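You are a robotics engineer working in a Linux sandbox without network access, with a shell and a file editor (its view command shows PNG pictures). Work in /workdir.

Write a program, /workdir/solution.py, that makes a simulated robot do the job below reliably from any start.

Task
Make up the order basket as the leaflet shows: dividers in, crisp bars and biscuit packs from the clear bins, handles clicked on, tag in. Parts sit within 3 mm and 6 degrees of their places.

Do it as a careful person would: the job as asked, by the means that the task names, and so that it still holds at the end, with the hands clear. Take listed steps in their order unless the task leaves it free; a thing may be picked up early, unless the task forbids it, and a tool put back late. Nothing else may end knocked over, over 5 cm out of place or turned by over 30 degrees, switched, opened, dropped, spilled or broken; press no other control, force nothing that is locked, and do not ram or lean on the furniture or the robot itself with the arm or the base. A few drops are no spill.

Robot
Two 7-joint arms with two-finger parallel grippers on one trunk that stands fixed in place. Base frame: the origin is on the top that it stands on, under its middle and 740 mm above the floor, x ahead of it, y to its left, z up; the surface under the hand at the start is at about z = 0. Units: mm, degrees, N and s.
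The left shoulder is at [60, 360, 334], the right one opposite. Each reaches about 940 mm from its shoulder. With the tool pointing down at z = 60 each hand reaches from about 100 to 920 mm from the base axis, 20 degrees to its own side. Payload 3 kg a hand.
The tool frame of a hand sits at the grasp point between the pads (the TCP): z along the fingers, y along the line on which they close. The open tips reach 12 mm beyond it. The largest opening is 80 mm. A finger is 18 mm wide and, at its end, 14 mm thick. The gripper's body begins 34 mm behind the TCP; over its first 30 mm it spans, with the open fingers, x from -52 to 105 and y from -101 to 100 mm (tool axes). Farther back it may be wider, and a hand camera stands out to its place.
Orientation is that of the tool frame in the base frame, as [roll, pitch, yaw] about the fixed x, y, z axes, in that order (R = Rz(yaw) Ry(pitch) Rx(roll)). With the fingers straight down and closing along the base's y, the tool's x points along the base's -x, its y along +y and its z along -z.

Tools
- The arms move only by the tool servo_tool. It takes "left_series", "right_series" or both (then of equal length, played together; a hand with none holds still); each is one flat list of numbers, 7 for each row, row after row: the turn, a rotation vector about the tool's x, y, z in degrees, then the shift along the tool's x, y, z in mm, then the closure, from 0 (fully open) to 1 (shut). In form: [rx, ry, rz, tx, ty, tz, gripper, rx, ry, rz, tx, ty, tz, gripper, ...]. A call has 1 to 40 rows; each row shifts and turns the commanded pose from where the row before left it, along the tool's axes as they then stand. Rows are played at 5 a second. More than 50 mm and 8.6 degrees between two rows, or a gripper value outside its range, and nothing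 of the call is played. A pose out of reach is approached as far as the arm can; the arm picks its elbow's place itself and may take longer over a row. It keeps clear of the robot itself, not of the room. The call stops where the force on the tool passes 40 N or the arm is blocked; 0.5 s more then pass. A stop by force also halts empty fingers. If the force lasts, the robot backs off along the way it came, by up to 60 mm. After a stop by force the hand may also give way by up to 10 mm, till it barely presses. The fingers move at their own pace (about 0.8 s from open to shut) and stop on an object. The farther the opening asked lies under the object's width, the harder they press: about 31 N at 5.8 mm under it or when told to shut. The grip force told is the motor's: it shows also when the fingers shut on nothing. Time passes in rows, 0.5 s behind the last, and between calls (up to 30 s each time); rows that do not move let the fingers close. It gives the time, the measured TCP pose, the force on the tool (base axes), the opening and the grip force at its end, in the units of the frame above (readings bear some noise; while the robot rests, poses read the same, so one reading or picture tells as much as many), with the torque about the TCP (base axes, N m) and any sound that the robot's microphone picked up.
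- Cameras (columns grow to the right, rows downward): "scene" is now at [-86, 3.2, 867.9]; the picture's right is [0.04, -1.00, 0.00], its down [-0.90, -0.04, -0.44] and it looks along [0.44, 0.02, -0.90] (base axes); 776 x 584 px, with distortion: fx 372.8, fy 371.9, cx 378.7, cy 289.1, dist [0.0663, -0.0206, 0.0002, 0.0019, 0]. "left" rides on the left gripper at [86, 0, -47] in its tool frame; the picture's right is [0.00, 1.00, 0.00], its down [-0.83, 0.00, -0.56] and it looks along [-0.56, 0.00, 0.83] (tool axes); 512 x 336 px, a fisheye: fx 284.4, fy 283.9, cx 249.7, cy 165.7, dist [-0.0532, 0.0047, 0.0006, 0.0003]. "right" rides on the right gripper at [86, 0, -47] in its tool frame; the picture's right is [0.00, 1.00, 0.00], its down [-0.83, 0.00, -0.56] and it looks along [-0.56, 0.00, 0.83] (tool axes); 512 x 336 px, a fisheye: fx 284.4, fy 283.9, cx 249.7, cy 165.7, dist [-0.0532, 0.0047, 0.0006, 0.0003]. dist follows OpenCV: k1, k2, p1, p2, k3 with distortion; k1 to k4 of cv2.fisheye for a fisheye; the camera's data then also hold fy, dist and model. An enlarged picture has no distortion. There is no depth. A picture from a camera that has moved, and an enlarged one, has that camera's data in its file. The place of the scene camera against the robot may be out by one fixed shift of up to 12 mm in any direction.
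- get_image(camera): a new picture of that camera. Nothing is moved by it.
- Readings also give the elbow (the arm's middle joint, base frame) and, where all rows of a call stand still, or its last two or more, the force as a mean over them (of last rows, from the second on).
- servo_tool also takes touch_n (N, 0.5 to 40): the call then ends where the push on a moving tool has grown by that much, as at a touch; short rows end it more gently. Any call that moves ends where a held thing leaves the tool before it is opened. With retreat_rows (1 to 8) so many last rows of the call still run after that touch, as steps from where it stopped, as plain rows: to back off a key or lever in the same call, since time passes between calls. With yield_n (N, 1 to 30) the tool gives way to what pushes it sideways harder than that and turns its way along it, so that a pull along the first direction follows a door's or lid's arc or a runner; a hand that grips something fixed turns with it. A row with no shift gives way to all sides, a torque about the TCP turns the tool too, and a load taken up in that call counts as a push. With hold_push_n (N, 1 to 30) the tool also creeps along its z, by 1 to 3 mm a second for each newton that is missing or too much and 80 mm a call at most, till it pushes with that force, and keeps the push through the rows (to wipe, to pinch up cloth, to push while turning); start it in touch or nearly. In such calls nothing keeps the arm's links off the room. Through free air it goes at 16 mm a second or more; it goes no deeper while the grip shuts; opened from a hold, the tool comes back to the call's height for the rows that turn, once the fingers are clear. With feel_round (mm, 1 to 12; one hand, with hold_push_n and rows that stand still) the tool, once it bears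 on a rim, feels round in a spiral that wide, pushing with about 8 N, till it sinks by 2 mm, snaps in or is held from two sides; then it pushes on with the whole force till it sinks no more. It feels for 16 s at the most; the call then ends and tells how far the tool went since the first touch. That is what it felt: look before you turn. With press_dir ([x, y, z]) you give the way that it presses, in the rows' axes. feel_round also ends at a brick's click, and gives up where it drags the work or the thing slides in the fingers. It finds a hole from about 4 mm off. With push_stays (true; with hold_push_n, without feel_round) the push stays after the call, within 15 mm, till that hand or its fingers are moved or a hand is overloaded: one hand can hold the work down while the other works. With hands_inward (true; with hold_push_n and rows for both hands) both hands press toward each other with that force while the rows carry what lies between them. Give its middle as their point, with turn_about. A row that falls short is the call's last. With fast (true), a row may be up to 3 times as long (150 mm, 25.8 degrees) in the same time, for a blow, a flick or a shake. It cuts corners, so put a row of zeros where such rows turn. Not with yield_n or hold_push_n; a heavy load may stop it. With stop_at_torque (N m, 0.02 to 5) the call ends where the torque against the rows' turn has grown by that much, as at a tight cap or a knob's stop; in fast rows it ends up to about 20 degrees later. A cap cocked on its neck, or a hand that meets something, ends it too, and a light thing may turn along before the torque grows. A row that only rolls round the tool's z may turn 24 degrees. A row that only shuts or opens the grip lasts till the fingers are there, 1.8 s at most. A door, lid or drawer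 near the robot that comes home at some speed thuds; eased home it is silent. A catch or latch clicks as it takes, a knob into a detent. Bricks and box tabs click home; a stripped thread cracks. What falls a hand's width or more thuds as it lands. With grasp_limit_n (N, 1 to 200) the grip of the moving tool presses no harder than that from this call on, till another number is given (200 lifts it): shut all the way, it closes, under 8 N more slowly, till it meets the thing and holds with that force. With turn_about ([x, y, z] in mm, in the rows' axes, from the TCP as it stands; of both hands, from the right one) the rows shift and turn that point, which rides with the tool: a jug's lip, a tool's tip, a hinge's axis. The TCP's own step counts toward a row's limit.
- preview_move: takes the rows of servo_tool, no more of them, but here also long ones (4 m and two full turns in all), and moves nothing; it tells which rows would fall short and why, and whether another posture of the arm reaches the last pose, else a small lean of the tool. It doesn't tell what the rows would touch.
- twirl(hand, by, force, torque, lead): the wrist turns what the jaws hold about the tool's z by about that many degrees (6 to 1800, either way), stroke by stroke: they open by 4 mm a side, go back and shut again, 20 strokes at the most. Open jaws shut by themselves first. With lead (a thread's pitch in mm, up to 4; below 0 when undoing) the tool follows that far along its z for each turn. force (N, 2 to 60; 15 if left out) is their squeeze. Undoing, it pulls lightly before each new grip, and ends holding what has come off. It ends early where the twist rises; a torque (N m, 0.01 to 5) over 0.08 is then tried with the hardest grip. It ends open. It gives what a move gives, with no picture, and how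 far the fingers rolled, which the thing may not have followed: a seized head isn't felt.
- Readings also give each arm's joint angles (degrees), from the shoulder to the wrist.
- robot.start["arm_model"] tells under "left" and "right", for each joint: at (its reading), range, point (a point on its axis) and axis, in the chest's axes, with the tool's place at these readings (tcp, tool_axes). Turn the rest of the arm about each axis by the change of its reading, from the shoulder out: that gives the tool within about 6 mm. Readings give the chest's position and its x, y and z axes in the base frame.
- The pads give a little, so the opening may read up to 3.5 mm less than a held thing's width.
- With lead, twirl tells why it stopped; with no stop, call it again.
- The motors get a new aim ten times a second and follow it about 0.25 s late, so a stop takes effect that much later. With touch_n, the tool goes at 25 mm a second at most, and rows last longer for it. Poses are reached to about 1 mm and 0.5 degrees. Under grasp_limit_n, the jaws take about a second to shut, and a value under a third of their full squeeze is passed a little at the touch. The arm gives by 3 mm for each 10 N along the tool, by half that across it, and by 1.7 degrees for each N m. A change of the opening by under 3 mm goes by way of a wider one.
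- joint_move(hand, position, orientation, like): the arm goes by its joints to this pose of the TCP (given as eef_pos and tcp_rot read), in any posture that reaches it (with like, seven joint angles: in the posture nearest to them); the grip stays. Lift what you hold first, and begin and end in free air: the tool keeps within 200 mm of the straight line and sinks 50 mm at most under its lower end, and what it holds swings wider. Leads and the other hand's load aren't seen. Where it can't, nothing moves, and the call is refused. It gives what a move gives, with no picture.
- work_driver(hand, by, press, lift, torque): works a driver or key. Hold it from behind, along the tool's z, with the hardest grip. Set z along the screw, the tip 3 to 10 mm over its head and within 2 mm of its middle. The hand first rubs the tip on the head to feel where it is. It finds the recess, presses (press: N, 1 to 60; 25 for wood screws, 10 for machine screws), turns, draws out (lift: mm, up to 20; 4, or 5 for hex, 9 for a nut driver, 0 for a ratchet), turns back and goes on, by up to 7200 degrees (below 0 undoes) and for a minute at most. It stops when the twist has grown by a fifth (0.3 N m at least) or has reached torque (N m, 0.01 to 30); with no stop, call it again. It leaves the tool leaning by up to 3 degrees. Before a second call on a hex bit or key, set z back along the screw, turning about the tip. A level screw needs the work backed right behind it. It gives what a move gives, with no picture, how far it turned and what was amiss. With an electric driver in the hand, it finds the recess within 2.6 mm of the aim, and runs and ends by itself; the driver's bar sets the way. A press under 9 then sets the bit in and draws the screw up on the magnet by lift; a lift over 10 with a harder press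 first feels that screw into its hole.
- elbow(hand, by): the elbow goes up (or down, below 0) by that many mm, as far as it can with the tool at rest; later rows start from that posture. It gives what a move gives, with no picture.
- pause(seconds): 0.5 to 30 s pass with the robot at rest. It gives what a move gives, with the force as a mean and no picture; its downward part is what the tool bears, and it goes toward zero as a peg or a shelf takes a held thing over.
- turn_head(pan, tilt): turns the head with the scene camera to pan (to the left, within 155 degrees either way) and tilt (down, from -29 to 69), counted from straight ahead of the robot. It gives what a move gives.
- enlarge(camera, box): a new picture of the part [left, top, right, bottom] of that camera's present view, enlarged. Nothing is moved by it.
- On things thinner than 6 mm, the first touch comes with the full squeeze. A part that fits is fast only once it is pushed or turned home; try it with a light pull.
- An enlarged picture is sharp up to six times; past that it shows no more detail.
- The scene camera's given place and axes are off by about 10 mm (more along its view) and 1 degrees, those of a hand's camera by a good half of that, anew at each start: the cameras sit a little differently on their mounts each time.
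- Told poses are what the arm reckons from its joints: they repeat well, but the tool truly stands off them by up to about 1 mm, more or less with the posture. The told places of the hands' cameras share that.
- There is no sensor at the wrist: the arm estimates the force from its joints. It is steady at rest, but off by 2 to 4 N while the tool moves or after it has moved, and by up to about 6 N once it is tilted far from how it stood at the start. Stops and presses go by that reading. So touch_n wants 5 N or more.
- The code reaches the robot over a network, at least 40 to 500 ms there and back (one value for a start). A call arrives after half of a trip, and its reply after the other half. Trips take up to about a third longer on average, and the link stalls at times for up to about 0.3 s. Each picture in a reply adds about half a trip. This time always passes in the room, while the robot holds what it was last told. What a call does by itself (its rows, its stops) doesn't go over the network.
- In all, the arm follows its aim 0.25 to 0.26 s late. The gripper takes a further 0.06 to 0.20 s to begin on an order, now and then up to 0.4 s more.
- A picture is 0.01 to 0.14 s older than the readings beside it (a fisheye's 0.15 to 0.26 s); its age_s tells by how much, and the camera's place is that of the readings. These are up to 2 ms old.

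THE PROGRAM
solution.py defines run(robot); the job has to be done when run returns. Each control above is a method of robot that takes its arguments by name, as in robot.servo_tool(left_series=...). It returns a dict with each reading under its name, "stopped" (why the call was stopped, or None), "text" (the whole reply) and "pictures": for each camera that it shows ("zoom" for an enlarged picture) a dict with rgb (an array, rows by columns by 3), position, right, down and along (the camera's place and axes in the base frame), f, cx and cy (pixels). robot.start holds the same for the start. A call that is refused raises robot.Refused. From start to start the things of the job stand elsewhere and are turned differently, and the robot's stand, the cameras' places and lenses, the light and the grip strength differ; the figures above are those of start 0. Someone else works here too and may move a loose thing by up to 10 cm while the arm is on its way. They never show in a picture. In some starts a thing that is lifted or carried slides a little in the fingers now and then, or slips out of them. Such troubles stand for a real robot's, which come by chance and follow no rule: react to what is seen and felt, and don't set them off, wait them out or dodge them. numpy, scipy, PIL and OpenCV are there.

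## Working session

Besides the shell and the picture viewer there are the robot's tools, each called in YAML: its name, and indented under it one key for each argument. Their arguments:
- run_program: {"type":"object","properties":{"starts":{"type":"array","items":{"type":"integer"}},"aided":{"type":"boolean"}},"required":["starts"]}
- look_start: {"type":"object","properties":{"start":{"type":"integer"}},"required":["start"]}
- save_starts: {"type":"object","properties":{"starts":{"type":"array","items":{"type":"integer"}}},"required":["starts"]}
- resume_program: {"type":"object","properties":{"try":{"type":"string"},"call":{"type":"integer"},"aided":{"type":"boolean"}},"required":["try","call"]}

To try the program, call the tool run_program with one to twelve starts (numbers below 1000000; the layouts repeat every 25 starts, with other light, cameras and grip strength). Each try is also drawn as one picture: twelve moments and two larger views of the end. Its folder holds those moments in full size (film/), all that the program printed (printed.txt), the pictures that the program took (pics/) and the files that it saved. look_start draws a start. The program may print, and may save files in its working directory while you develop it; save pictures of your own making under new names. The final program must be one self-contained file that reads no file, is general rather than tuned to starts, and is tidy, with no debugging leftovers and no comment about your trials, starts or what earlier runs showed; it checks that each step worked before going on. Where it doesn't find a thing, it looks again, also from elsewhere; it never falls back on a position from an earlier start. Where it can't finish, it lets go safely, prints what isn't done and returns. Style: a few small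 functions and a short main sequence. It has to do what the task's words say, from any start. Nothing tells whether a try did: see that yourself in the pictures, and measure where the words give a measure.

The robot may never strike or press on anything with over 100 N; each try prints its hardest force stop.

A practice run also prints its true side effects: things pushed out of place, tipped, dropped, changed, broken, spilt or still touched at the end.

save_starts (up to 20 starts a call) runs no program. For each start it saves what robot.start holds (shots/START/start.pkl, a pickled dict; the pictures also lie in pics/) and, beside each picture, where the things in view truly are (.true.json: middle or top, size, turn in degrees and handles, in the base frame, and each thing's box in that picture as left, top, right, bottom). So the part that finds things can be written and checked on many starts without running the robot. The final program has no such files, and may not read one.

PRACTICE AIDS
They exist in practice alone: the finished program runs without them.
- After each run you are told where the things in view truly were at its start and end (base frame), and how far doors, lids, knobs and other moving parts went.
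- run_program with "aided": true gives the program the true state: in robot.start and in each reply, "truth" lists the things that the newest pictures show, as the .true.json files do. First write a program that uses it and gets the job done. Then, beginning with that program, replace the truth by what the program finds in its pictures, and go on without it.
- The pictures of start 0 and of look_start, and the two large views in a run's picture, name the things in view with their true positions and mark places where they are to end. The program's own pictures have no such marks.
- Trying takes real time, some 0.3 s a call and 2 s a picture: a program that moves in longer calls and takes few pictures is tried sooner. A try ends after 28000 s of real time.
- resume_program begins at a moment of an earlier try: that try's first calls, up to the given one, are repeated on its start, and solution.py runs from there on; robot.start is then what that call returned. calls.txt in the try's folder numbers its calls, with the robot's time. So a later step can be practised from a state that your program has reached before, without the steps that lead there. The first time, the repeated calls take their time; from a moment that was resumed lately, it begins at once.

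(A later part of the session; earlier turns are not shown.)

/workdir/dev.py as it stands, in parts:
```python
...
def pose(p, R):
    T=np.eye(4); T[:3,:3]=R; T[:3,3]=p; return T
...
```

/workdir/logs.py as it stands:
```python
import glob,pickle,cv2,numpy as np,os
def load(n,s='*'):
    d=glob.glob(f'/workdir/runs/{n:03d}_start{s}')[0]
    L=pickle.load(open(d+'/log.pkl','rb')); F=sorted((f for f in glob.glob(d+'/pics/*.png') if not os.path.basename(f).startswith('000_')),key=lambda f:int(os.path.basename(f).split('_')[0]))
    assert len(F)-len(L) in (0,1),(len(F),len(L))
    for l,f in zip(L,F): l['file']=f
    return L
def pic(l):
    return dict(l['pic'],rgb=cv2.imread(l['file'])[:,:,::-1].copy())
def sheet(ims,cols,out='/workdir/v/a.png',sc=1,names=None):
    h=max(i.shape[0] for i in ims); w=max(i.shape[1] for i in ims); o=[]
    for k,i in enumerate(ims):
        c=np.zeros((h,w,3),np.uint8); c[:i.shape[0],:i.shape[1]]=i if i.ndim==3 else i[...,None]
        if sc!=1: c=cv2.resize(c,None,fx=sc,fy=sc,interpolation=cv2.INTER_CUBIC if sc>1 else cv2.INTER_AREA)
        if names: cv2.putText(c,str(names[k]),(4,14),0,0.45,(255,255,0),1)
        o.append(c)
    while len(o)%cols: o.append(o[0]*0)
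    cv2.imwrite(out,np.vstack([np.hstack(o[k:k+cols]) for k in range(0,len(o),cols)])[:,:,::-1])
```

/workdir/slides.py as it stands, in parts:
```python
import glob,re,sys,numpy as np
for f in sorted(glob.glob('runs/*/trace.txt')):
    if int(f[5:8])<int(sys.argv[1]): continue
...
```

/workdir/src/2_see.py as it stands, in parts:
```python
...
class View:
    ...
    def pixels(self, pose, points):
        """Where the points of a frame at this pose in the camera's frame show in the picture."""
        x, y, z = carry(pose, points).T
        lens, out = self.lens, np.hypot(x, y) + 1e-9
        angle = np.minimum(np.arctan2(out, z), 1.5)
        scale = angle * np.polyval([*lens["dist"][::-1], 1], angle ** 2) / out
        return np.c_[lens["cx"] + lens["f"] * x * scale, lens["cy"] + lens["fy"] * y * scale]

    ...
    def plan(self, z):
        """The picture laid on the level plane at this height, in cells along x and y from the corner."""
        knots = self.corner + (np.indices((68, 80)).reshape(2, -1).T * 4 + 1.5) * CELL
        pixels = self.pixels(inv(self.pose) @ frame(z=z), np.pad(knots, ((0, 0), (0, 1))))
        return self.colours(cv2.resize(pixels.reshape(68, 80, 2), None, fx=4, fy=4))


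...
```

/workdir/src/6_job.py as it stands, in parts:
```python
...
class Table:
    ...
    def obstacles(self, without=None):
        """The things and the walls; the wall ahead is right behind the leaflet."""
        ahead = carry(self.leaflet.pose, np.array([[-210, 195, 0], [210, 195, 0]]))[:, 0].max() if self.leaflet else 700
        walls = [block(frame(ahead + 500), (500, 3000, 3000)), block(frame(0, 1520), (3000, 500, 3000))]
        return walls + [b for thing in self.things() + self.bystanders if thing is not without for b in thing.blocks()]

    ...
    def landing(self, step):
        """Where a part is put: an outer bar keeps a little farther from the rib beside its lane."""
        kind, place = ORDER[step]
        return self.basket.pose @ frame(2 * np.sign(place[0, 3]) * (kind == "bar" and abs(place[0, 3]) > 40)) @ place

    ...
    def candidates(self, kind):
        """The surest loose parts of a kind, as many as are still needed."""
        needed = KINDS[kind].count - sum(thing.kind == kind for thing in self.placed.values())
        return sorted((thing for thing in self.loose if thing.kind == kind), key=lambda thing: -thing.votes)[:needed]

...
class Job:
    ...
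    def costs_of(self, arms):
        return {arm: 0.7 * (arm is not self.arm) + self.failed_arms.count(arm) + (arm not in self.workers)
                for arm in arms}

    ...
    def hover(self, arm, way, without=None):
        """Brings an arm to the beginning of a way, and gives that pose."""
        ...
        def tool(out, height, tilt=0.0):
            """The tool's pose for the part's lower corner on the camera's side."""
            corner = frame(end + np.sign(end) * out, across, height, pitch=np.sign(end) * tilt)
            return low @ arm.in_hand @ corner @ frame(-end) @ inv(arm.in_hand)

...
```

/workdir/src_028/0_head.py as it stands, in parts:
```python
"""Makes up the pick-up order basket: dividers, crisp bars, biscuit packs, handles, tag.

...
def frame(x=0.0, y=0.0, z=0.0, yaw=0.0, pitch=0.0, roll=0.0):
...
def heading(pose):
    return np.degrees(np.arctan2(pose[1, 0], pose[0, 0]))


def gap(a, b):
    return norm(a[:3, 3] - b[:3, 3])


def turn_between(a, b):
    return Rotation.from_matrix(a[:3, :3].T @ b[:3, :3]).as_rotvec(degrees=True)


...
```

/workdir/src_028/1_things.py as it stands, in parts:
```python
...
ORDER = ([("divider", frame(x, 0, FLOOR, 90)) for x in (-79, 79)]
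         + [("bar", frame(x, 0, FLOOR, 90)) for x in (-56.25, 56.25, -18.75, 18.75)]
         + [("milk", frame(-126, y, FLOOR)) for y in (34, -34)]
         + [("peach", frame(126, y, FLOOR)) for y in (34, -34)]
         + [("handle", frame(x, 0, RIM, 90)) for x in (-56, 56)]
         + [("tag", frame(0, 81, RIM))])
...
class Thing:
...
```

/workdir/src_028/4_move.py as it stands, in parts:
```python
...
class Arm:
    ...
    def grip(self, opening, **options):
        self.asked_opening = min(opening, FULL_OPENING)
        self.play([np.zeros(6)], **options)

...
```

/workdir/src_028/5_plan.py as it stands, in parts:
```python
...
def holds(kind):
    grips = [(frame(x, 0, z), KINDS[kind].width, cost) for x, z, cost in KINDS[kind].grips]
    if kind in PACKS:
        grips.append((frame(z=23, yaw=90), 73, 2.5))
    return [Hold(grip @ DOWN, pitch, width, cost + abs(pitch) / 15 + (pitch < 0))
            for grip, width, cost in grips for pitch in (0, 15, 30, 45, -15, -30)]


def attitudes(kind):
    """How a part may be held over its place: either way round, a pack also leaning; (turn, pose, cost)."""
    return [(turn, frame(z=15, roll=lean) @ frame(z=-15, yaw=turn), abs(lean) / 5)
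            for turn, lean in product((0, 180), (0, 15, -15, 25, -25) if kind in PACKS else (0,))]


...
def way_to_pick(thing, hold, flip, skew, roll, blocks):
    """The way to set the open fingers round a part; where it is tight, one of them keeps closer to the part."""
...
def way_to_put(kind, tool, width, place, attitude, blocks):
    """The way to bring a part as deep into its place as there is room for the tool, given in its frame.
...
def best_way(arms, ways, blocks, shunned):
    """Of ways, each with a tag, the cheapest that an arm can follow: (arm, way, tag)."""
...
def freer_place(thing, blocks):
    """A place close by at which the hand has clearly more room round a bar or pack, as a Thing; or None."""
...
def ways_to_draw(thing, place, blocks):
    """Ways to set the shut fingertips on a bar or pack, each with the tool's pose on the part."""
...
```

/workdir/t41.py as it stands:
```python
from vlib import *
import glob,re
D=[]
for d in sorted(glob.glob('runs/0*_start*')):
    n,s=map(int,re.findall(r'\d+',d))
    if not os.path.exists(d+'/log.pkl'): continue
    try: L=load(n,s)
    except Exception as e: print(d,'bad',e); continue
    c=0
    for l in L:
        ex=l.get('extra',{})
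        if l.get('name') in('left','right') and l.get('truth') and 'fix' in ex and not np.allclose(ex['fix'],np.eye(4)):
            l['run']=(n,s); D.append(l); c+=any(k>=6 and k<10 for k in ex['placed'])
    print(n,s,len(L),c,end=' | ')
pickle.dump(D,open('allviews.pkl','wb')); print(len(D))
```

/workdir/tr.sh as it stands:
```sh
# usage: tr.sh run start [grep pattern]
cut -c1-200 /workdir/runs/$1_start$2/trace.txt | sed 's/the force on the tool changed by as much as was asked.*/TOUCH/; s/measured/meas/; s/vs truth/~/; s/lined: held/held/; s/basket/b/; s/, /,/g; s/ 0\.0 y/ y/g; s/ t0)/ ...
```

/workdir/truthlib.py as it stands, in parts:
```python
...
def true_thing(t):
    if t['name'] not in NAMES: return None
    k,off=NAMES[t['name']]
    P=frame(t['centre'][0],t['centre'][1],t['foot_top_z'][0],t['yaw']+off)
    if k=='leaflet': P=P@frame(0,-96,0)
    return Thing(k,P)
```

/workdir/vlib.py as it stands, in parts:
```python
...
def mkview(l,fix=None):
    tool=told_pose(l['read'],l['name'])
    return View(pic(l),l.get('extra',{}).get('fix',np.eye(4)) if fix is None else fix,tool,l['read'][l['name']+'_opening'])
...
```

View /workdir/v/a.png

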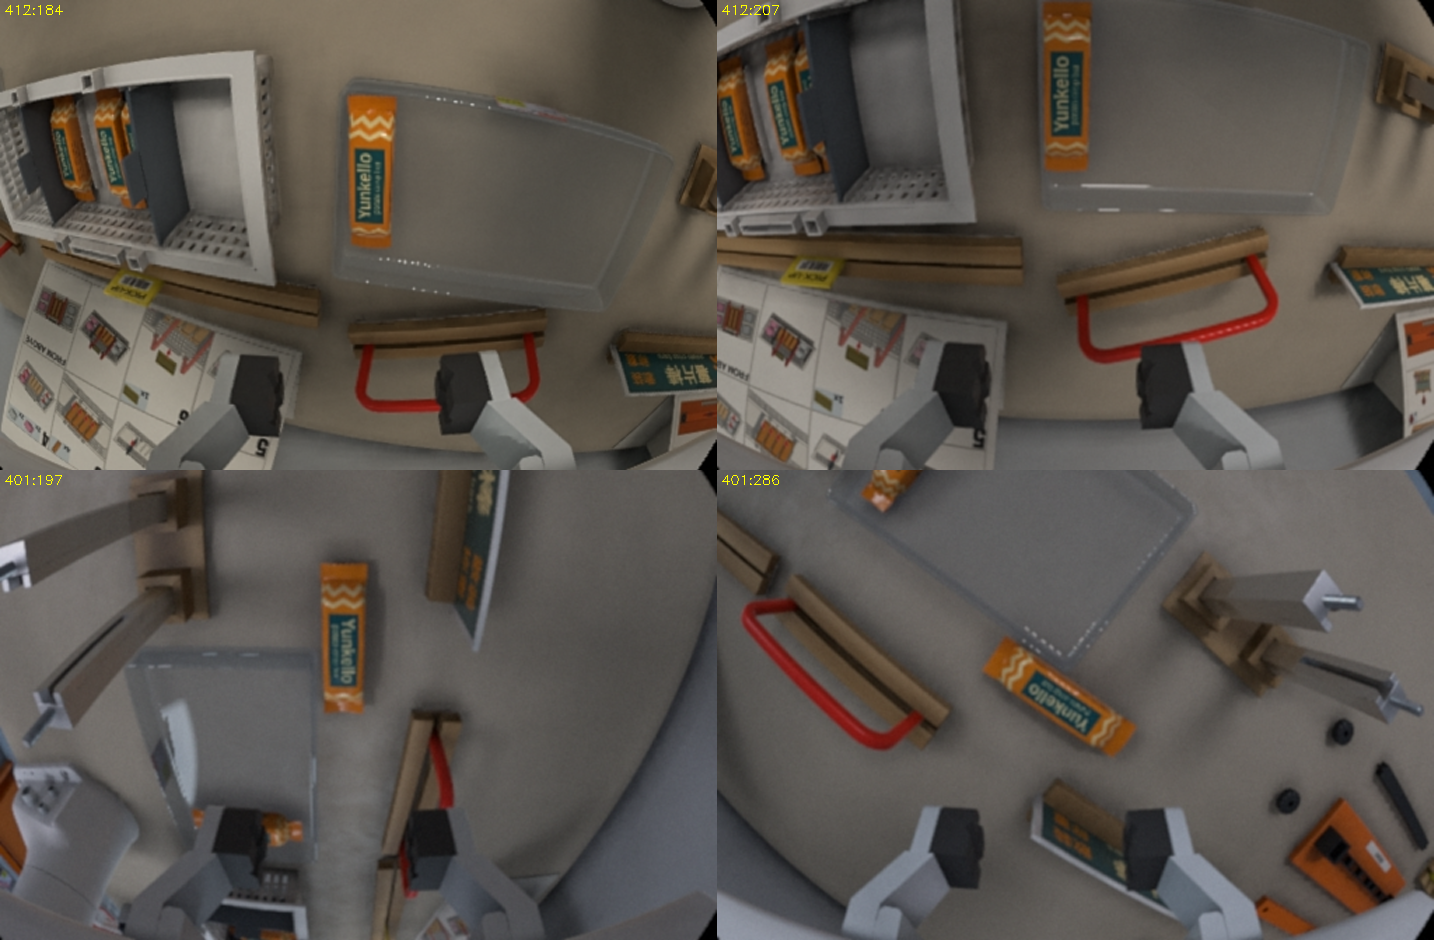

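```bash
cd /workdir && sh tr.sh 030 417 | awk '/PICK bar/{f=1} f' | grep -v "inspected\|lowered\| bin \|meas milk" | cut -c1-170 | uniq | head -64
```

```text
[87 t=198] PICK bar [294.1,-35.7] right cost 12.8 [45.0,27.0] 30 30 (180,0,0)
[91 t=211]   seen (0.1 -0.0 -2.0 y0.1)
[97 t=223]   picked 29.6
[100 t=227]   held 0.30/0.91/0.86 (-0.2 -0.1 -1.0 y-1.1 t12) slid [-1.3,-0.1,1.6] pitch 1.0 b 0.77/0.84/0.76 (0.0 -0.0 y-0.0) fall 37 tilt 18 cam 0/-1
[106 t=238]   meas bar True 1.00/0.79/0.73 [-8.7,0.9,-0.2] yaw 0.1 ~ (-1.0 0.5 -0.2 y0.2) b 0.83/0.85/0.76 (-0.3 -0.3 y0.0)
[118 t=268]   drawn l [-49.0,25.0] yaw -130 lean 0 dz 0.5
[126 t=285]   meas bar True 1.00/0.85/0.82 [1.6,1.0,-0.1] yaw -0.4 ~ (-0.3 0.8 -0.1 y-0.4) b 0.83/0.83/0.79 (-0.6 0.1 y-0.0)
[126 t=285] PICK bar [299.3,19.8] right cost 11.5 [45.0,27.0] 15 30 (180,0,0)
[129 t=300]   seen (1.2 -0.7 -2.0 y-0.8)
[135 t=312]   picked 29.6
[138 t=317]   held 0.40/0.74/0.54 (1.7 0.5 0.9 y0.5 t16) slid [-0.6,-0.2,-0.5] pitch 0.1 b 0.77/0.80/0.78 (-0.5 0.2 y0.1) fall 33 tilt 18 cam 0/-1
[144 t=328]   meas bar False 0.98/0.20/0.05 [0.0,0.0,0.0] yaw 0.0 ~ (5.9 1.0 -1.0 y-87.9 t90) b 0.86/0.83/0.80 (-0.1 -0.1 y0.1)
[147 t=332]   meas bar False 0.97/0.19/0.11 [-0.0,0.0,0.0] yaw 0.0 ~ (6.4 1.2 -1.0 y-88.0 t90) b 0.81/0.82/0.78 (-0.3 0.4 y0.0)
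[150 t=337]   meas bar False 0.91/0.17/0.09 [-0.0,0.0,0.0] yaw 0.0 ~ (6.5 0.9 -1.0 y-88.0 t90) b 0.55/0.93/0.87 (-0.0 0.5 y0.0)
[154 t=345]   meas bar False 0.92/0.20/0.07 [0.0,0.0,0.0] yaw 0.0 ~ (6.4 1.4 -1.0 y-88.0 t90) b 0.63/0.90/0.87 (-0.5 0.4 y0.0)
[157 t=351]   meas bar False 0.85/0.19/0.13 [-0.0,0.0,0.0] yaw -0.0 ~ (6.4 1.3 -1.0 y-88.0 t90) b 0.83/0.86/0.81 (-0.5 0.4 y0.0)
[160 t=356]   meas bar False 0.90/0.15/0.05 [-0.0,0.0,0.0] yaw -0.0 ~ (6.4 1.3 -1.0 y-87.9 t90) b 0.73/0.85/0.80 (-0.4 0.3 y0.1)
Step 4: the bar is not in its place
[162 t=369]   meas bar False 0.90/0.14/0.05 [-0.0,0.0,0.0] yaw -0.0 ~ (6.2 0.8 -1.0 y-88.0 t90) b 0.73/0.85/0.80 (0.1 0.2 y0.0)
[164 t=372]   meas bar True 0.91/0.44/0.35 [21.4,-2.6,-0.1] yaw -0.5 ~ (27.3 -1.1 -1.1 y-88.6 t90) b 0.83/0.83/0.80 (-0.3 -0.0 y-0.1)
   [171 servo_tool t=390] {'stopped': "stopped in row 2 (right hand): the arm was blocked (arm near the robot's body)"}
[172 t=392]   drawn r [55.0,33.0] yaw -51 lean 10 dz 2.1
[173 t=392]   meas bar False 0.91/0.12/0.09 [0.0,0.0,0.0] yaw 0.0 ~ (9.1 1.0 -1.0 y-88.8 t90) b 0.83/0.81/0.70 (0.0 -0.1 y0.2)
[179 t=404]   meas bar True 0.89/0.44/0.39 [-23.4,-2.1,-0.1] yaw 0.5 ~ (-14.5 -0.6 -1.1 y-88.3 t90) b 0.92/0.85/0.79 (-0.3 -0.2 y0.2)
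Step 4: the hand finds no way to the place
[181 t=406]   meas bar True 0.89/0.41/0.34 [-23.5,-1.6,-0.2] yaw -0.2 ~ (-14.4 -0.5 -1.2 y-89.0 t90) b 0.92/0.85/0.79 (-0.1 -0.2 y0.3)
Step 4: the hand finds no way to the place
[182 t=408] PICK bar [304.8,80.1] right cost 6.8 [45.0,27.0] 15 30 (180,0,0)
[186 t=428]   seen (0.7 -0.4 -2.0 y-0.8)
Step 5: there is no room for the hand
[187 t=429] ROOM bar [304.3,76.5] right
[196 t=465]   drawn r [-447.0,-24.0] yaw -91 lean 0 dz 2.2
[196 t=465]   room [303.6,50.8]
[196 t=465] PICK bar [303.6,50.8] right cost 6.0 [45.0,27.0] 15 30 (180,0,0)
[199 t=478]   seen (0.2 -0.3 -2.0 y-0.7)
[205 t=489]   picked 29.6
[207 t=492]   held 0.39/0.72/0.54 (0.5 -0.2 -1.4 y0.4 t24) slid [-0.5,0.0,-0.0] pitch 0.3 b 0.77/0.84/0.75 (0.3 -0.4 y0.3) fall 17 tilt 24 cam 0/-1
[213 t=505]   meas bar True 1.00/0.73/0.70 [9.4,-0.7,-0.2] yaw -0.1 ~ (-0.6 -0.5 -0.2 y1.2) b 0.95/0.87/0.76 (0.3 -0.6 y0.3)
   REFUSED joint_move {'hand': '','position': [316.6,-345.7,175.4],'orientation': [-180.0,-10.0,-41.8],'like': [41.1,49.6,40.7,81.2,-43.1,55.3,-129.1]} from [17.8,18.7,50
   REFUSED joint_move {'hand': '','position': [316.6,-345.7,175.4],'orientation': [-180.0,-10.0,-41.8],'like': [41.1,49.6,40.7,81.2,-43.1,55.3,-129.1]} from [29.0,34.3,46
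   REFUSED joint_move {'hand': '','position': [316.6,-345.7,175.4],'orientation': [-180.0,-10.0,-41.8],'like': [41.1,49.6,40.7,81.2,-43.1,55.3,-129.1]} from [35.6,41.6,42
Step 5: the move was refused: it found no way there; nothing moved
[231 t=543]   meas bar True 1.00/0.80/0.77 [9.5,-0.8,-0.1] yaw -0.4 ~ (-0.3 -0.4 -0.1 y0.9) b 0.90/0.84/0.77 (0.0 -0.4 y0.2)
[239 t=565]   drawn r [-18.0,37.0] yaw -90 lean 10 dz 0.3
[240 t=565]   meas bar True 1.00/0.82/0.77 [-0.8,-0.5,-0.1] yaw 0.7 ~ (-0.2 0.3 -0.1 y1.0) b 0.82/0.81/0.76 (0.0 0.1 y0.3)
[240 t=565] ROOM bar [288.2,-95.8] right
[250 t=601]   drawn r [-276.0,-34.0] yaw -95 lean 0 dz 2.3
[250 t=601]   room [293.1,-67.9]
[250 t=601] PICK bar [293.1,-67.9] right cost 5.0 [45.0,27.0] 15 30 (0,0,0)
[253 t=612]   seen (0.2 0.1 -2.0 y-0.7)
[259 t=623]   picked 29.6
[261 t=625]   held 0.36/0.81/0.79 (-1.7 -0.4 -0.4 y0.3 t24) slid [-1.6,-0.0,1.3] pitch -0.1 b 0.78/0.85/0.77 (0.1 -0.3 y0.3) fall 17 tilt 24 cam 180/-1
[267 t=638]   meas bar True 1.00/0.73/0.68 [8.0,-0.2,-0.1] yaw -3.0 ~ (-0.3 -0.2 -0.1 y-0.9) b 0.96/0.86/0.77 (-0.0 -0.6 y0.2)
[274 t=656]   drawn r [21.0,-13.0] yaw -53 lean 20 dz 0.2
[275 t=656]   meas bar True 1.00/0.73/0.69 [0.5,-1.1,0.1] yaw -0.8 ~ (-0.4 0.1 0.1 y-0.6) b 0.85/0.84/0.75 (-0.0 -0.3 y0.3)
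[278 t=660]   meas bar True 1.00/0.86/0.84 [1.5,1.1,-0.2] yaw -0.5 ~ (0.4 -0.2 -0.2 y-1.3) b 0.74/0.94/0.92 (0.5 0.0 y0.2)
[278 t=660]   meas bar False 0.87/0.25/0.22 [-23.5,-1.6,-0.2] yaw -0.2 ~ (-14.2 -1.1 -1.2 y-88.0 t90) b 0.74/0.94/0.92 (0.5 0.0 y0.2)
[278 t=660]   meas bar True 1.00/0.74/0.68 [-0.4,-1.3,-0.1] yaw 0.8 ~ (0.2 -1.0 -0.1 y1.0) b 0.74/0.94/0.92 (0.5 0.0 y0.2)
[278 t=660]   meas bar True 1.00/0.75/0.72 [0.6,-1.2,0.1] yaw 1.9 ~ (0.0 -0.5 0.1 y2.1) b 0.74/0.94/0.92 (0.5 0.0 y0.2)
[282 t=668]   meas bar True 1.00/0.88/0.87 [1.4,1.9,-0.4] yaw 0.2 ~ (0.6 0.7 -0.4 y-0.5) b 0.74/0.79/0.62 (0.5 0.5 y0.3)
[282 t=668]   meas bar False 0.87/0.29/0.28 [-23.5,-1.6,-0.2] yaw -0.2 ~ (-13.7 -1.0 -1.2 y-87.9 t90) b 0.74/0.79/0.62 (0.5 0.5 y0.3)
[282 t=668]   meas bar True 1.00/0.76/0.70 [-0.7,0.5,-0.2] yaw 1.1 ~ (0.4 0.8 -0.2 y1.4) b 0.74/0.79/0.62 (0.5 0.5 y0.3)
[282 t=668]   meas bar True 1.00/0.70/0.68 [0.3,-0.2,0.1] yaw 1.5 ~ (0.2 0.5 0.1 y1.8) b 0.74/0.79/0.62 (0.5 0.5 y0.3)
[284 t=672]   meas bar True 1.00/0.86/0.84 [1.8,1.3,-0.5] yaw -0.1 ~ (0.4 0.4 -0.5 y-0.9) b 0.80/0.78/0.75 (0.0 -0.2 y0.2)
```

```bash
cd /workdir && sh tr.sh 030 423 | grep -v "inspected\|lowered\| bin \|meas " | cut -c1-250 | tail -22 | uniq; echo; sh tr.sh 030 422 | grep -v "^  File\|^    \|inspected" | tail -12 | cut -c1-200
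```

```text
Step 6: the hand finds no way to the place
[228 t=468] PUT BACK
Step 6: the arm finds no posture
[230 t=470] PUT BACK
Step 6: the arm finds no posture
[232 t=472] PUT BACK
Step 6: the arm finds no posture
[234 t=474] PUT BACK
Step 6: the arm finds no posture
[236 t=476] PUT BACK
Step 6: the arm finds no posture
[238 t=478] PUT BACK
Step 6: the arm finds no posture
[240 t=480] PUT BACK
Step 6: the arm finds no posture
[242 t=482] PUT BACK
Stopped: the arm finds no posture
Not done: bar,milk,milk,peach,peach,handle,handle,tag
Step score BAD 404.4 mm 89 deg | d:0.7/0.7 b:1.3/1.3/1.7/36.3 m:399.1/404.4 p:250.1/241.9 h:315.9/341.4 t:91.3
errors {'divider': [[-0.7,0.0,0.0,-0.2],[0.7,-0.0,0.0,-0.2]],'bar': [[0.2,-1.3,0.0,-0.2],[-0.2,1.3,0.0,-1.2],[1.1,1.2,0.0,0.8],[-0.2,-36.2,0.0,-1.2]],'milk': [[399.1,-3.2,0.0
[243 t=484] end; cpu 112.1

[325 t=658]   meas milk True 1.00/0.74/0.73 [1.3,-0.0,0.4] yaw 0.9 ~ (-0.4 -1.3 0.4 y1.1) b 0.87/0.68/0.57 (-0.2 -0.2 y0.1)
[325 t=658]   meas milk True 1.00/0.65/0.56 [-0.3,-0.5,0.3] yaw -0.9 ~ (0.0 -0.7 0.3 y-0.7) b 0.87/0.68/0.57 (-0.2 -0.2 y0.1)
[325 t=658] PICK peach [156.7,-221.1] left cost 7.3 [0.0,30.0] -15 47 (180,0,0)
[332 t=677]   bin [311.6,-210.8] -89.4 [([310.0,-210.0],-90.0)]
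[332 t=677]   seen (-3.2 -0.7 2.0 y0.9)
[338 t=687]   picked 47.1
[341 t=692]   held 1.00/0.82/0.78 (-0.7 -0.8 -0.6 y0.2) slid [-3.0,0.2,-2.9] pitch -1.0 b 0.37/0.89/0.84 (0.3 -1.2 y0.3) fall 44 tilt 0 cam 0/0
[347 t=700]   meas peach True 0.86/0.81/0.75 [-3.1,2.7,0.1] yaw -17.0 ~ (-0.3 -0.3 0.1 y2.2) b 0.37/0.94/0.93 (0.2 -1.2 y0.2)
   REFUSED servo_tool {'left_series': '','touch_n': ''} from None series must be a list of 7 to 280 entries
Traceback (most recent call last):
Refused: series must be a list of 7 to 280 entries
[353 t=710] end; cpu 154.9
```

```bash
cd /workdir && sh tr.sh 030 423 | awk '/PICK bar/{f++} f>=4' | cut -c1-260 | head -12; cat > crop.py <<'E'
import sys
from vlib import *
ims=[];names=[]
u=float(sys.argv[1])
for a in sys.argv[2:]:
    r,s,n=map(int,a.split(':')); L=load(r,s); l=min(L,key=lambda l:abs(l['n']-n))
    v=mkview(l); B=[p for k,p in l['extra']['things'] if k=='basket'][0]
    c=v.pixels(inv(v.pose)@B,np.array([[u,0,20.]]))[0].astype(int); im=np.pad(pic(l)['rgb'],((100,100),(100,100),(0,0)))
    ims.append(cv2.resize(im[c[1]:c[1]+200,c[0]:c[0]+200],None,fx=2.3,fy=2.3,interpolation=cv2.INTER_CUBIC)); names.append('%d:%d'%(s,l['n']))
sheet(ims,3,names=names)
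E
rm -f v/a.png; OMP_NUM_THREADS=1 python3 crop.py 40 30:417:138 30:417:144 30:417:147 30:417:150 30:417:157 30:417:282
```

```text
[204 t=410] PICK bar [114.0,-131.0] right cost 9.7 [45.0,27.0] 15 30 (180,0,0)
[209 t=429]   low hover 172.7 [27.0,-20.0,29.0,166.0,-134.0,-27.0,-78.0]
[210 t=429]   seen (1.1 -0.9 2.0 y0.5)
   [211 servo_tool t=431] {'right hand out of reach,approached as far as the arm can': 'row 3 (row 3: joint 4 at its end (1 is at the shoulder); short by 22.0 mm and 0.0 degrees)'}
Step 6: the arm was stopped: out of reach
[212 t=433] PICK bar [113.2,-136.1] right cost 9.9 [-20.0,28.0] 30 30 (0,0,-10)
[220 t=456]   seen (-1.2 0.4 2.0 y0.6)
[226 t=466]   picked 30.4
Step 6: the hand finds no way to the place
Step 6: the hand finds no way to the place
[228 t=468] PUT BACK
Step 6: the arm finds no posture
```

View /workdir/v/a.png

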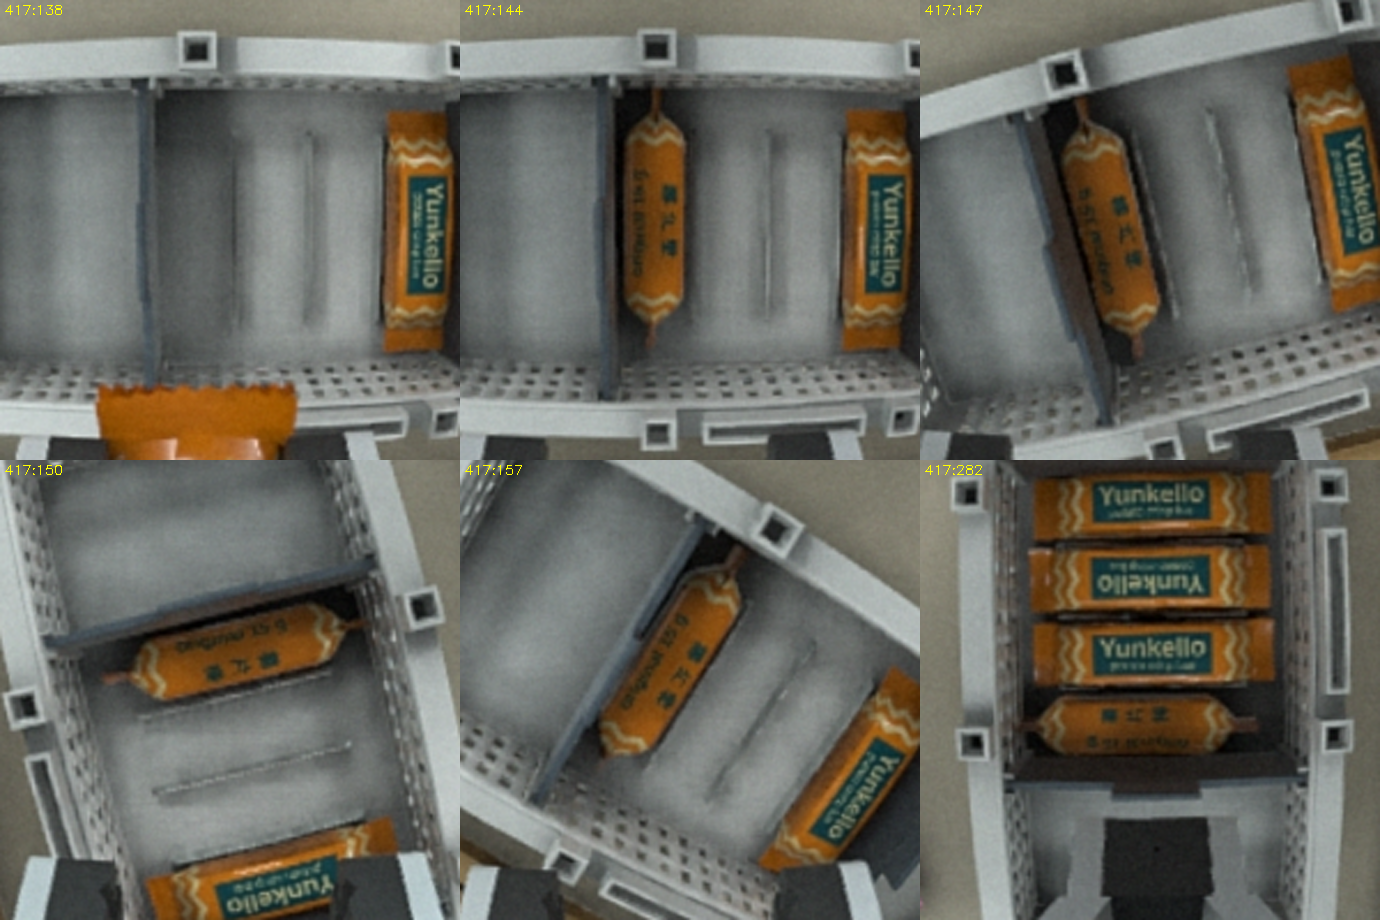

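```bash
cd /workdir && sed -i "s/print(n,s,len(L),c,end=' | ')/pass/" t41.py && OMP_NUM_THREADS=1 python3 t41.py | tail -1 && cat > t47.py <<'E'
from vlib import *
import re,glob
rows=[]
for d in sorted(glob.glob('runs/02[1-9]_start*')+glob.glob('runs/03*_start*')):
    if not os.path.exists(d+'/trace.txt'): continue
    n,s=map(int,re.findall(r'\d+',d))
    try: L=load(n,s)
    except: continue
    txt=open(d+'/trace.txt').read()
    for a,b in zip(L,L[1:]):
        if a['tag'].startswith('line_up') and a['extra']['held'] and a['extra']['held'][0]=='bar' and not b['extra']['held'] and b['truth']:
            m=re.search(r'\[%d t=\d+\]\s+lined.*fall (\d+) tilt (\d+)'%a['n'],txt)
            if not m: continue
            step=max(b['extra']['placed']); 
            if ORDER[step][0]!='bar': continue
            B=[true_thing(t).pose for t in b['truth'] if 'order basket' in t['name']]
            if not B: continue
            mine=[p for k,p in b['extra']['things'] if k=='basket'][0]; B=B[0]
            if norm(turn_between(B,mine))>90: B=B@frame(yaw=180)
            pl=B@ORDER[step][1]; P=[t for t in b['truth'] if t['name']=='crisp bar']
            t=min(P,key=lambda t:norm(np.subtract(t['centre'][:2],pl[:2,3]))); e=(inv(pl)@[*t['centre'],1])
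            held=a['extra']['aim']@a['extra']['held'][1]; near=np.sign((inv(pl)@a['extra']['aim'])[0,3]-(inv(pl)@held)[0,3])
            gx=abs(inv(a['extra']['held'][1])[0,3]); out=np.sign(ORDER[step][1][0,3])*-1
            tilt=int(m[2]); rows.append((step<4,tilt,int(m[1])-41*np.sin(np.radians(tilt)),gx,e[0]*near,e[1]*out,t['tilt'],s))
R=np.array(rows,float); pickle.dump(R,open('drops.pkl','wb'))
for o in (1,0):
  for t in sorted(set(R[:,1])):
    r=R[(R[:,0]==o)&(R[:,1]==t)]
    if len(r): print('outer' if o else 'inner','tilt',t,'n',len(r),'fall',r[:,2].mean().round(),'grip',r[:,3].mean().round(),'along',np.sort(r[:,4]).round().astype(int).tolist(),'across %.1f±%.1f'%(r[:,5].mean(),r[:,5].std()),'tilted',r[r[:,6]>2][:,6:].tolist())
E
OMP_NUM_THREADS=1 python3 t47.py
```

```text
2271
outer tilt 12.0 n 23 fall 26.0 grip 45.0 along [-7, -4, -4, -3, -1, -1, 0, 0, 0, 0, 0, 1, 1, 1, 2, 2, 3, 4, 4, 5, 5, 5, 8] across 1.7±1.7 tilted [[23.0, 131.0], [24.0, 305.0]]
outer tilt 18.0 n 33 fall 21.0 grip 45.0 along [-3, -3, -2, -1, -1, 1, 1, 1, 2, 2, 2, 2, 3, 3, 3, 3, 4, 5, 5, 5, 5, 5, 6, 6, 6, 6, 6, 7, 7, 8, 8, 8, 9] across 1.5±1.3 tilted [[90.0, 417.0]]
outer tilt 24.0 n 1 fall 20.0 grip 45.0 along [-105] across 110.8±0.0 tilted [[90.0, 115.0]]
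inner tilt 0.0 n 1 fall 12.0 grip 45.0 along [1] across 1.2±0.0 tilted []
inner tilt 6.0 n 6 fall 6.0 grip 41.0 along [-3, -2, -1, -1, 1, 2] across -0.6±1.1 tilted []
inner tilt 12.0 n 31 fall 1.0 grip 42.0 along [-10, -7, -7, -7, -7, -7, -7, -7, -6, -6, -6, -6, -6, -5, -5, -5, -5, -5, -5, -5, -5, -5, -5, -4, -3, -2, -1, -1, -1, -1, 0] across -0.2±1.0 tilted []
inner tilt 18.0 n 8 fall 2.0 grip 39.0 along [-10, -9, -8, -8, -8, -7, -5, -1] across 0.2±0.7 tilted []
inner tilt 24.0 n 7 fall 1.0 grip 45.0 along [-9, -9, -8, -5, -5, -4, -3] across -0.3±0.9 tilted []
```

```bash
cd /workdir && sh tr.sh 030 417 | awk '/PICK peach/{f=1} f' | grep -v "inspected\|lowered\|meas " | cut -c1-170 | uniq | head -14; sh tr.sh 030 400 | awk '/PICK milk/{f=1} /PICK peach/{f=0} f' | grep -v "inspected\|lowered\|meas " | cut -c1-330 | uniq | head -30; cat > state.py <<'E'
from vlib import *
def state(r,s,n):
    L=load(r,s); l=min(L,key=lambda l:abs(l['n']-n)); ex=l['extra']
    st=pickle.load(open('shots/0/start.pkl','rb')) if not os.path.exists(f'shots/{s}/start.pkl') else pickle.load(open(f'shots/{s}/start.pkl','rb'))
    class Rb: start=st
    job=Job(Rb); T=job.table; placed=list(ex['placed'].values())
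    for k,p in ex['things']:
        t=Thing(k,p.copy(),1)
        if k=='basket': T.basket=t
        elif k=='leaflet': T.leaflet=t
        elif not any(np.allclose(p,q) for q in placed): T.loose.append(t)
    T.placed={k:Thing(ORDER[k][0],p.copy()) for k,p in ex['placed'].items()}
    for a in job.arms:
        a.joints=np.array(l['read'][a.side+'_joint angles'])
        if a.side==l['name']: job.arm=a
    return job,l
E
cat > t48.py <<'E'
from state import *
job,l=state(30,423,220); T=job.table; arm=job.arm; print(arm.side,arm.joints)
bar=min(T.candidates('bar'),key=lambda t:norm(t.pose[:2,3]-[113,-136]))
hold=[h for h in holds('bar') if h.pitch==30 and h.grip[0,3]==-20 and h.grip[2,3]==28][0]
way=way_to_pick(bar,hold,0,0,-10,T.obstacles(bar)); T.loose.remove(bar)
base=arm.linkage.seeds
for n in (30,100,300):
    arm.linkage.seeds=arm.linkage.easy+np.random.default_rng(0).uniform(-1,1,(n,7))*[110,40,110,45,160,60,150]
    t=time.time(); f=way.hover(arm,T.obstacles()); print(n,'back',f and (f[0].round(),f[1]),time.time()-t)
    for roll in (0,-2.8):
        for at in attitudes('bar'):
            w=way_to_put('bar',hold.tool(roll=roll),30,T.landing(5),at,T.obstacles()); f=w and w.hover(arm,T.obstacles())
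            print('  ',roll,at[0],w and (w.low[:3,3].round(),w.low[:3,2],w.cost),f and (f[0].round(),f[1]))
E
OMP_NUM_THREADS=1 python3 t48.py
```

```text
[424 t=962] PICK peach [300.1,-884.8] right cost 5.5 [0.0,30.0] 0 47 (180,0,0)
[428 t=971]   bin [307.8,-710.7] -90.0 [([310.0,-710.0],-90.0)]
[428 t=971]   seen (-0.7 -0.1 2.0 y0.4)
[434 t=982]   picked 47.2
[437 t=987]   held 1.00/0.85/0.74 (-1.8 -0.2 1.2 y0.4) slid [0.6,-0.0,-3.6] pitch -1.9 b 0.43/0.99/0.97 (0.5 0.3 y0.1) fall 44 tilt 0 cam 180/0
[450 t=1014]   drawn r [118.0,36.0] yaw 2 lean 0 dz -0.2
[451 t=1014] ROOM peach [132.1,-516.3] right
Step 10: the hand finds no way to the place
[454 t=1044] ROOM peach [133.2,-514.6] right
Step 10: the hand finds no way to the place
[457 t=1067] ROOM peach [133.5,-514.4] right
Step 10: the hand finds no way to the place
[460 t=1089] ROOM peach [133.3,-514.4] right
Step 10: the hand finds no way to the place
[276 t=589] PICK milk [93.0,11.4] right cost 16.4 [0.0,23.0] -30 73 (0,0,10)
[283 t=606]   seen (0.4 2.3 2.0 y-0.1)
Step 7: there is no room for the hand
[329 t=684] stock ['right','left'] pos(259,652)0.18 boa(474,749)0.36 bas(313,70)0.00 lea(564,50)0.40 han(451,-265)3.17 han(464,432)3.64 pea(617,-250)2.75 pea(220,-345)2.03 mil(92,5)4.50 tag(488,62)2.
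Step 7: no milk was found within reach
[330 t=716] PICK milk [307.2,-261.4] left cost 8.3 [0.0,30.0] 0 47 (0,0,0)
[336 t=733]   bin [262.0,-302.4] -90.2 [([264.0,-303.0],-90.0)]
[336 t=733]   seen (1.4 0.1 -2.0 y-0.2)
[342 t=743]   picked 47.3
[346 t=750]   held 1.00/0.85/0.80 (2.3 -0.3 -0.6 y-0.1) slid [1.6,0.1,1.3] pitch -0.4 b 0.44/0.97/0.93 (0.2 1.1 y-0.2) fall 48 tilt 0 cam 180/0
[363 t=783]   drawn r [-124.0,27.0] yaw -2 lean 0 dz -0.8
[407 t=850] stock ['right','left'] pos(259,652)0.18 boa(474,749)0.36 bas(310,68)0.00 lea(563,50)0.42 han(451,-266)4.93 han(464,429)5.48 pea(618,-248)3.82 pea(215,-344)3.06 mil(94,10)5.50 tag(485,63)2
Step 8: no milk was found within reach
[452 t=951] stock ['right','left'] pos(259,652)0.18 boa(474,749)0.36 bas(314,71)0.00 lea(565,51)0.25 han(450,-267)6.10 han(464,427)6.85 pea(618,-249)4.83 pea(219,-344)3.88 mil(91,7)5.98 tag(487,64)3.
Step 8: no milk was found within reach
[453 t=983] PICK milk [90.8,6.7] right cost 14.8 [0.0,23.0] -30 73 (0,0,0)
[459 t=997]   seen (-0.2 2.1 2.0 y-0.5)
[465 t=1007]   picked 72.8
[468 t=1012]   held 0.56/0.41/0.37 (-0.7 2.1 2.0 y0.6) slid [-0.0,-0.0,0.2] pitch -0.0 b 0.40/0.87/0.84 (-0.2 1.0 y0.1) fall 56 tilt 0 cam 0/0
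[482 t=1037]   drawn r [-130.0,-33.0] yaw 3 lean 0 dz -0.3
[497 t=1063]   drawn r [-124.0,-34.0] yaw -0 lean 0 dz 0.0
right [ 74.4  -6.1   3.5 139.9   0.4  78.  -19.5]
30 back (array([ 80.,  -6.,  -2., 140.,  -0.,  78., -19.]), np.float64(0.11079440871689342)) 0.04858040809631348
   0 0 (array([ 315., -314.,   49.]), array([ 0.21,  0.  , -0.98]), np.float64(2.6999999999999997)) (array([ 65., -20., -37., 162., 141., -28.,  62.]), np.float64(6.598418268700443))
   0 180 (array([ 331., -314.,   49.]), array([-0.21, -0.  , -0.98]), np.float64(2.6999999999999997)) (array([ 72., -64., -63., 157., -46.,  84.,  50.]), np.float64(1.6106425507300997))
   -2.8 0 (array([ 320., -314.,   54.]), array([ 0.11, -0.04, -0.99]), np.float64(3.5999999999999996)) None
   -2.8 180 (array([ 326., -314.,   54.]), array([-0.11,  0.04, -0.99]), np.float64(3.5999999999999996)) None
100 back (array([ 77.,  -6.,   1., 140.,   0.,  78., -19.]), np.float64(0.10331906214815306)) 0.08706951141357422
   0 0 (array([ 315., -314.,   49.]), array([ 0.21,  0.  , -0.98]), np.float64(2.6999999999999997)) (array([ 64., -20., -37., 162., 141., -28.,  61.]), np.float64(6.562846390815034))
   0 180 (array([ 331., -314.,   49.]), array([-0.21, -0.  , -0.98]), np.float64(2.6999999999999997)) (array([ 72., -64., -63., 157., -46.,  84.,  50.]), np.float64(1.6106425507300997))
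   -2.8 0 (array([ 320., -314.,   54.]), array([ 0.11, -0.04, -0.99]), np.float64(3.5999999999999996)) None
   -2.8 180 (array([ 326., -314.,   54.]), array([-0.11,  0.04, -0.99]), np.float64(3.5999999999999996)) None
300 back (array([ 75.,  -6.,   3., 140.,   0.,  78., -20.]), np.float64(0.11106939602672257)) 0.19224166870117188
   0 0 (array([ 315., -314.,   49.]), array([ 0.21,  0.  , -0.98]), np.float64(2.6999999999999997)) (array([ 64., -19., -36., 162., 142., -28.,  61.]), np.float64(6.52875875530483))
   0 180 (array([ 331., -314.,   49.]), array([-0.21, -0.  , -0.98]), np.float64(2.6999999999999997)) (array([ 73., -66., -63., 157., -47.,  85.,  50.]), np.float64(1.5774949396472522))
   -2.8 0 (array([ 320., -314.,   54.]), array([ 0.11, -0.04, -0.99]), np.float64(3.5999999999999996)) None
   -2.8 180 (array([ 326., -314.,   54.]), array([-0.11,  0.04, -0.99]), np.float64(3.5999999999999996)) None
```

```bash
cd /workdir && sh tr.sh 030 423 stock | cut -c1-120; cat pt2.py | head -40; cat > t49.py <<'E'
from state import *
for (r,s,n,kind,at,step) in ((30,400,370,'milk',(93,8),7),(30,417,453,'peach',(133,-515),9)):
    job,l=state(r,s,n); T=job.table
    th=min(T.candidates(kind),key=lambda t:norm(t.pose[:2,3]-at)); print(s,th.pose[:2,3],heading(th.pose))
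    t=time.time(); p=job.plan(step,[th],T.obstacles); print(' plan',p and (p.arm.side,p.cost),time.time()-t)
    f=freer_place(th,T.obstacles(th)); print(' freer',f and f.pose[:2,3])
    if f:
        p=job.plan(step,[f],lambda _:T.obstacles(th)); print(' plan',p and (p.arm.side,p.cost))
    for d in ((0,0),(20,0),(35,0),(25,-25),(25,25),(0,-35)):
        pl=frame(*d)@th.pose; t=time.time()
        W=list(ways_to_draw(th,pl,T.obstacles(th)))
        try: a,w,_=best_way(job.costs_of(job.arms),W,T.obstacles(th),[]); res=(a.side,w.cost+gap(pl,th.pose)/3,w.low[:3,2])
        except Trouble: res=None
        p=job.plan(step,[Thing(kind,pl)],lambda _:T.obstacles(th))
        print(' ',d,len(W),res,'plan',p and (p.arm.side,round(p.cost,1)),'%.0fs'%(time.time()-t))
E
OMP_NUM_THREADS=1 python3 t49.py
```

```text
[41 t=67] stock ['right'] pos(261,304)0.27 bas(326,-295)0.00 lea(575,-290)0.13 han(446,46)0.74 han(484,-646)0.55 bar(113
from pt import *
for s in map(int,sys.argv[1:]):
    T,arms=table(s); out=[]; T0=time.time(); A={a:0 for a in arms}
    fmt=lambda p:p and '%s %.1f/%.1f %s %d %d %s'%(p.arm.side[0],p.cost,p.way.cost,p.grasp[1].grip[[0,2],3],p.grasp[1].pitch,p.grasp[1].width,p.grasp[2:])
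    for step,(kind,place) in enumerate(ORDER):
        todo=T.candidates(kind)
        if KINDS[kind].stands: th=todo[0]
        else:
            p=plan_carry(A,todo,T.landing(step),T.obstacles,[]); th=p.grasp[0] if p else todo[0]
            f=freer_place(th,T.obstacles(th)); e=f and plan_carry(A,[f],T.landing(step),lambda _:T.obstacles(th),[])
            if not p or e and e.cost+2<p.cost:
                try: w=best_way(A,ways_to_draw(th,f.pose,T.obstacles(th)),T.obstacles(th),[]); w='draw %s %.1f'%(w[0].side[0],w[1].cost+gap(th.pose,f.pose)/3)
                except Trouble: w='NO DRAW'
                out.append('  %s %s %s -> %s %s %s'%(kind,th.pose[:2,3].round(),fmt(p),(inv(th.pose)@f.pose)[:2,3].round(),fmt(e),w))
            elif any(p.grasp[3:]) or p.grasp[1].width>70: out.append('     stays %s %s %s %s'%(kind,th.pose[:2,3].round(),fmt(p),fmt(e)))
        T.loose.remove(th); T.placed[step]=Thing(kind,T.place(step))
    print('==',s,'%.0fs'%(time.time()-T0),'\n'+'\n'.join(out) if out else '',flush=True)
400 [96.29  3.04] -95.10098724883954
 plan None 2.7044694423675537
 freer None
  (0, 0) 37 ('right', np.float64(2.875), array([-0.35, -0.35, -0.87])) plan None 3s
  (20, 0) 35 ('right', np.float64(2.875), array([-0.35, -0.35, -0.87])) plan ('right', np.float64(11.1)) 3s
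  (35, 0) 31 ('right', np.float64(3.1026816819460965), array([-0.35, -0.35, -0.87])) plan ('right', np.float64(10.0)) 3s
  (25, -25) 32 ('right', np.float64(2.875), array([-0.35, -0.35, -0.87])) plan ('right', np.float64(8.6)) 2s
  (25, 25) 36 ('right', np.float64(2.875), array([-0.35, -0.35, -0.87])) plan ('right', np.float64(8.9)) 3s
  (0, -35) 37 ('right', np.float64(2.875), array([-0.35, -0.35, -0.87])) plan ('right', np.float64(11.1)) 3s
417 [ 132.13 -516.29] -67.1780911864116
 plan ('right', np.float64(13.445755270347016)) 5.979412078857422
 freer [ 115.14 -542.96]
 plan ('right', np.float64(10.246345562589191))
  (0, 0) 535 ('right', np.float64(2.55), array([-0.15,  0.08, -0.98])) plan ('right', np.float64(13.4)) 16s
  (20, 0) 505 ('right', np.float64(2.9412086915579208), array([-0.15,  0.08, -0.98])) plan ('right', np.float64(13.2)) 14s
  (35, 0) 469 ('right', np.float64(3.343055623806036), array([-0.15,  0.08, -0.98])) plan ('right', np.float64(14.9)) 14s
  (25, -25) 503 ('right', np.float64(2.5500000000000007), array([-0.15,  0.08, -0.98])) plan ('right', np.float64(11.9)) 13s
  (25, 25) 463 None plan ('right', np.float64(14.3)) 14s
  (0, -35) 535 ('right', np.float64(2.549999999999999), array([-0.15,  0.08, -0.98])) plan ('right', np.float64(11.3)) 14s
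```

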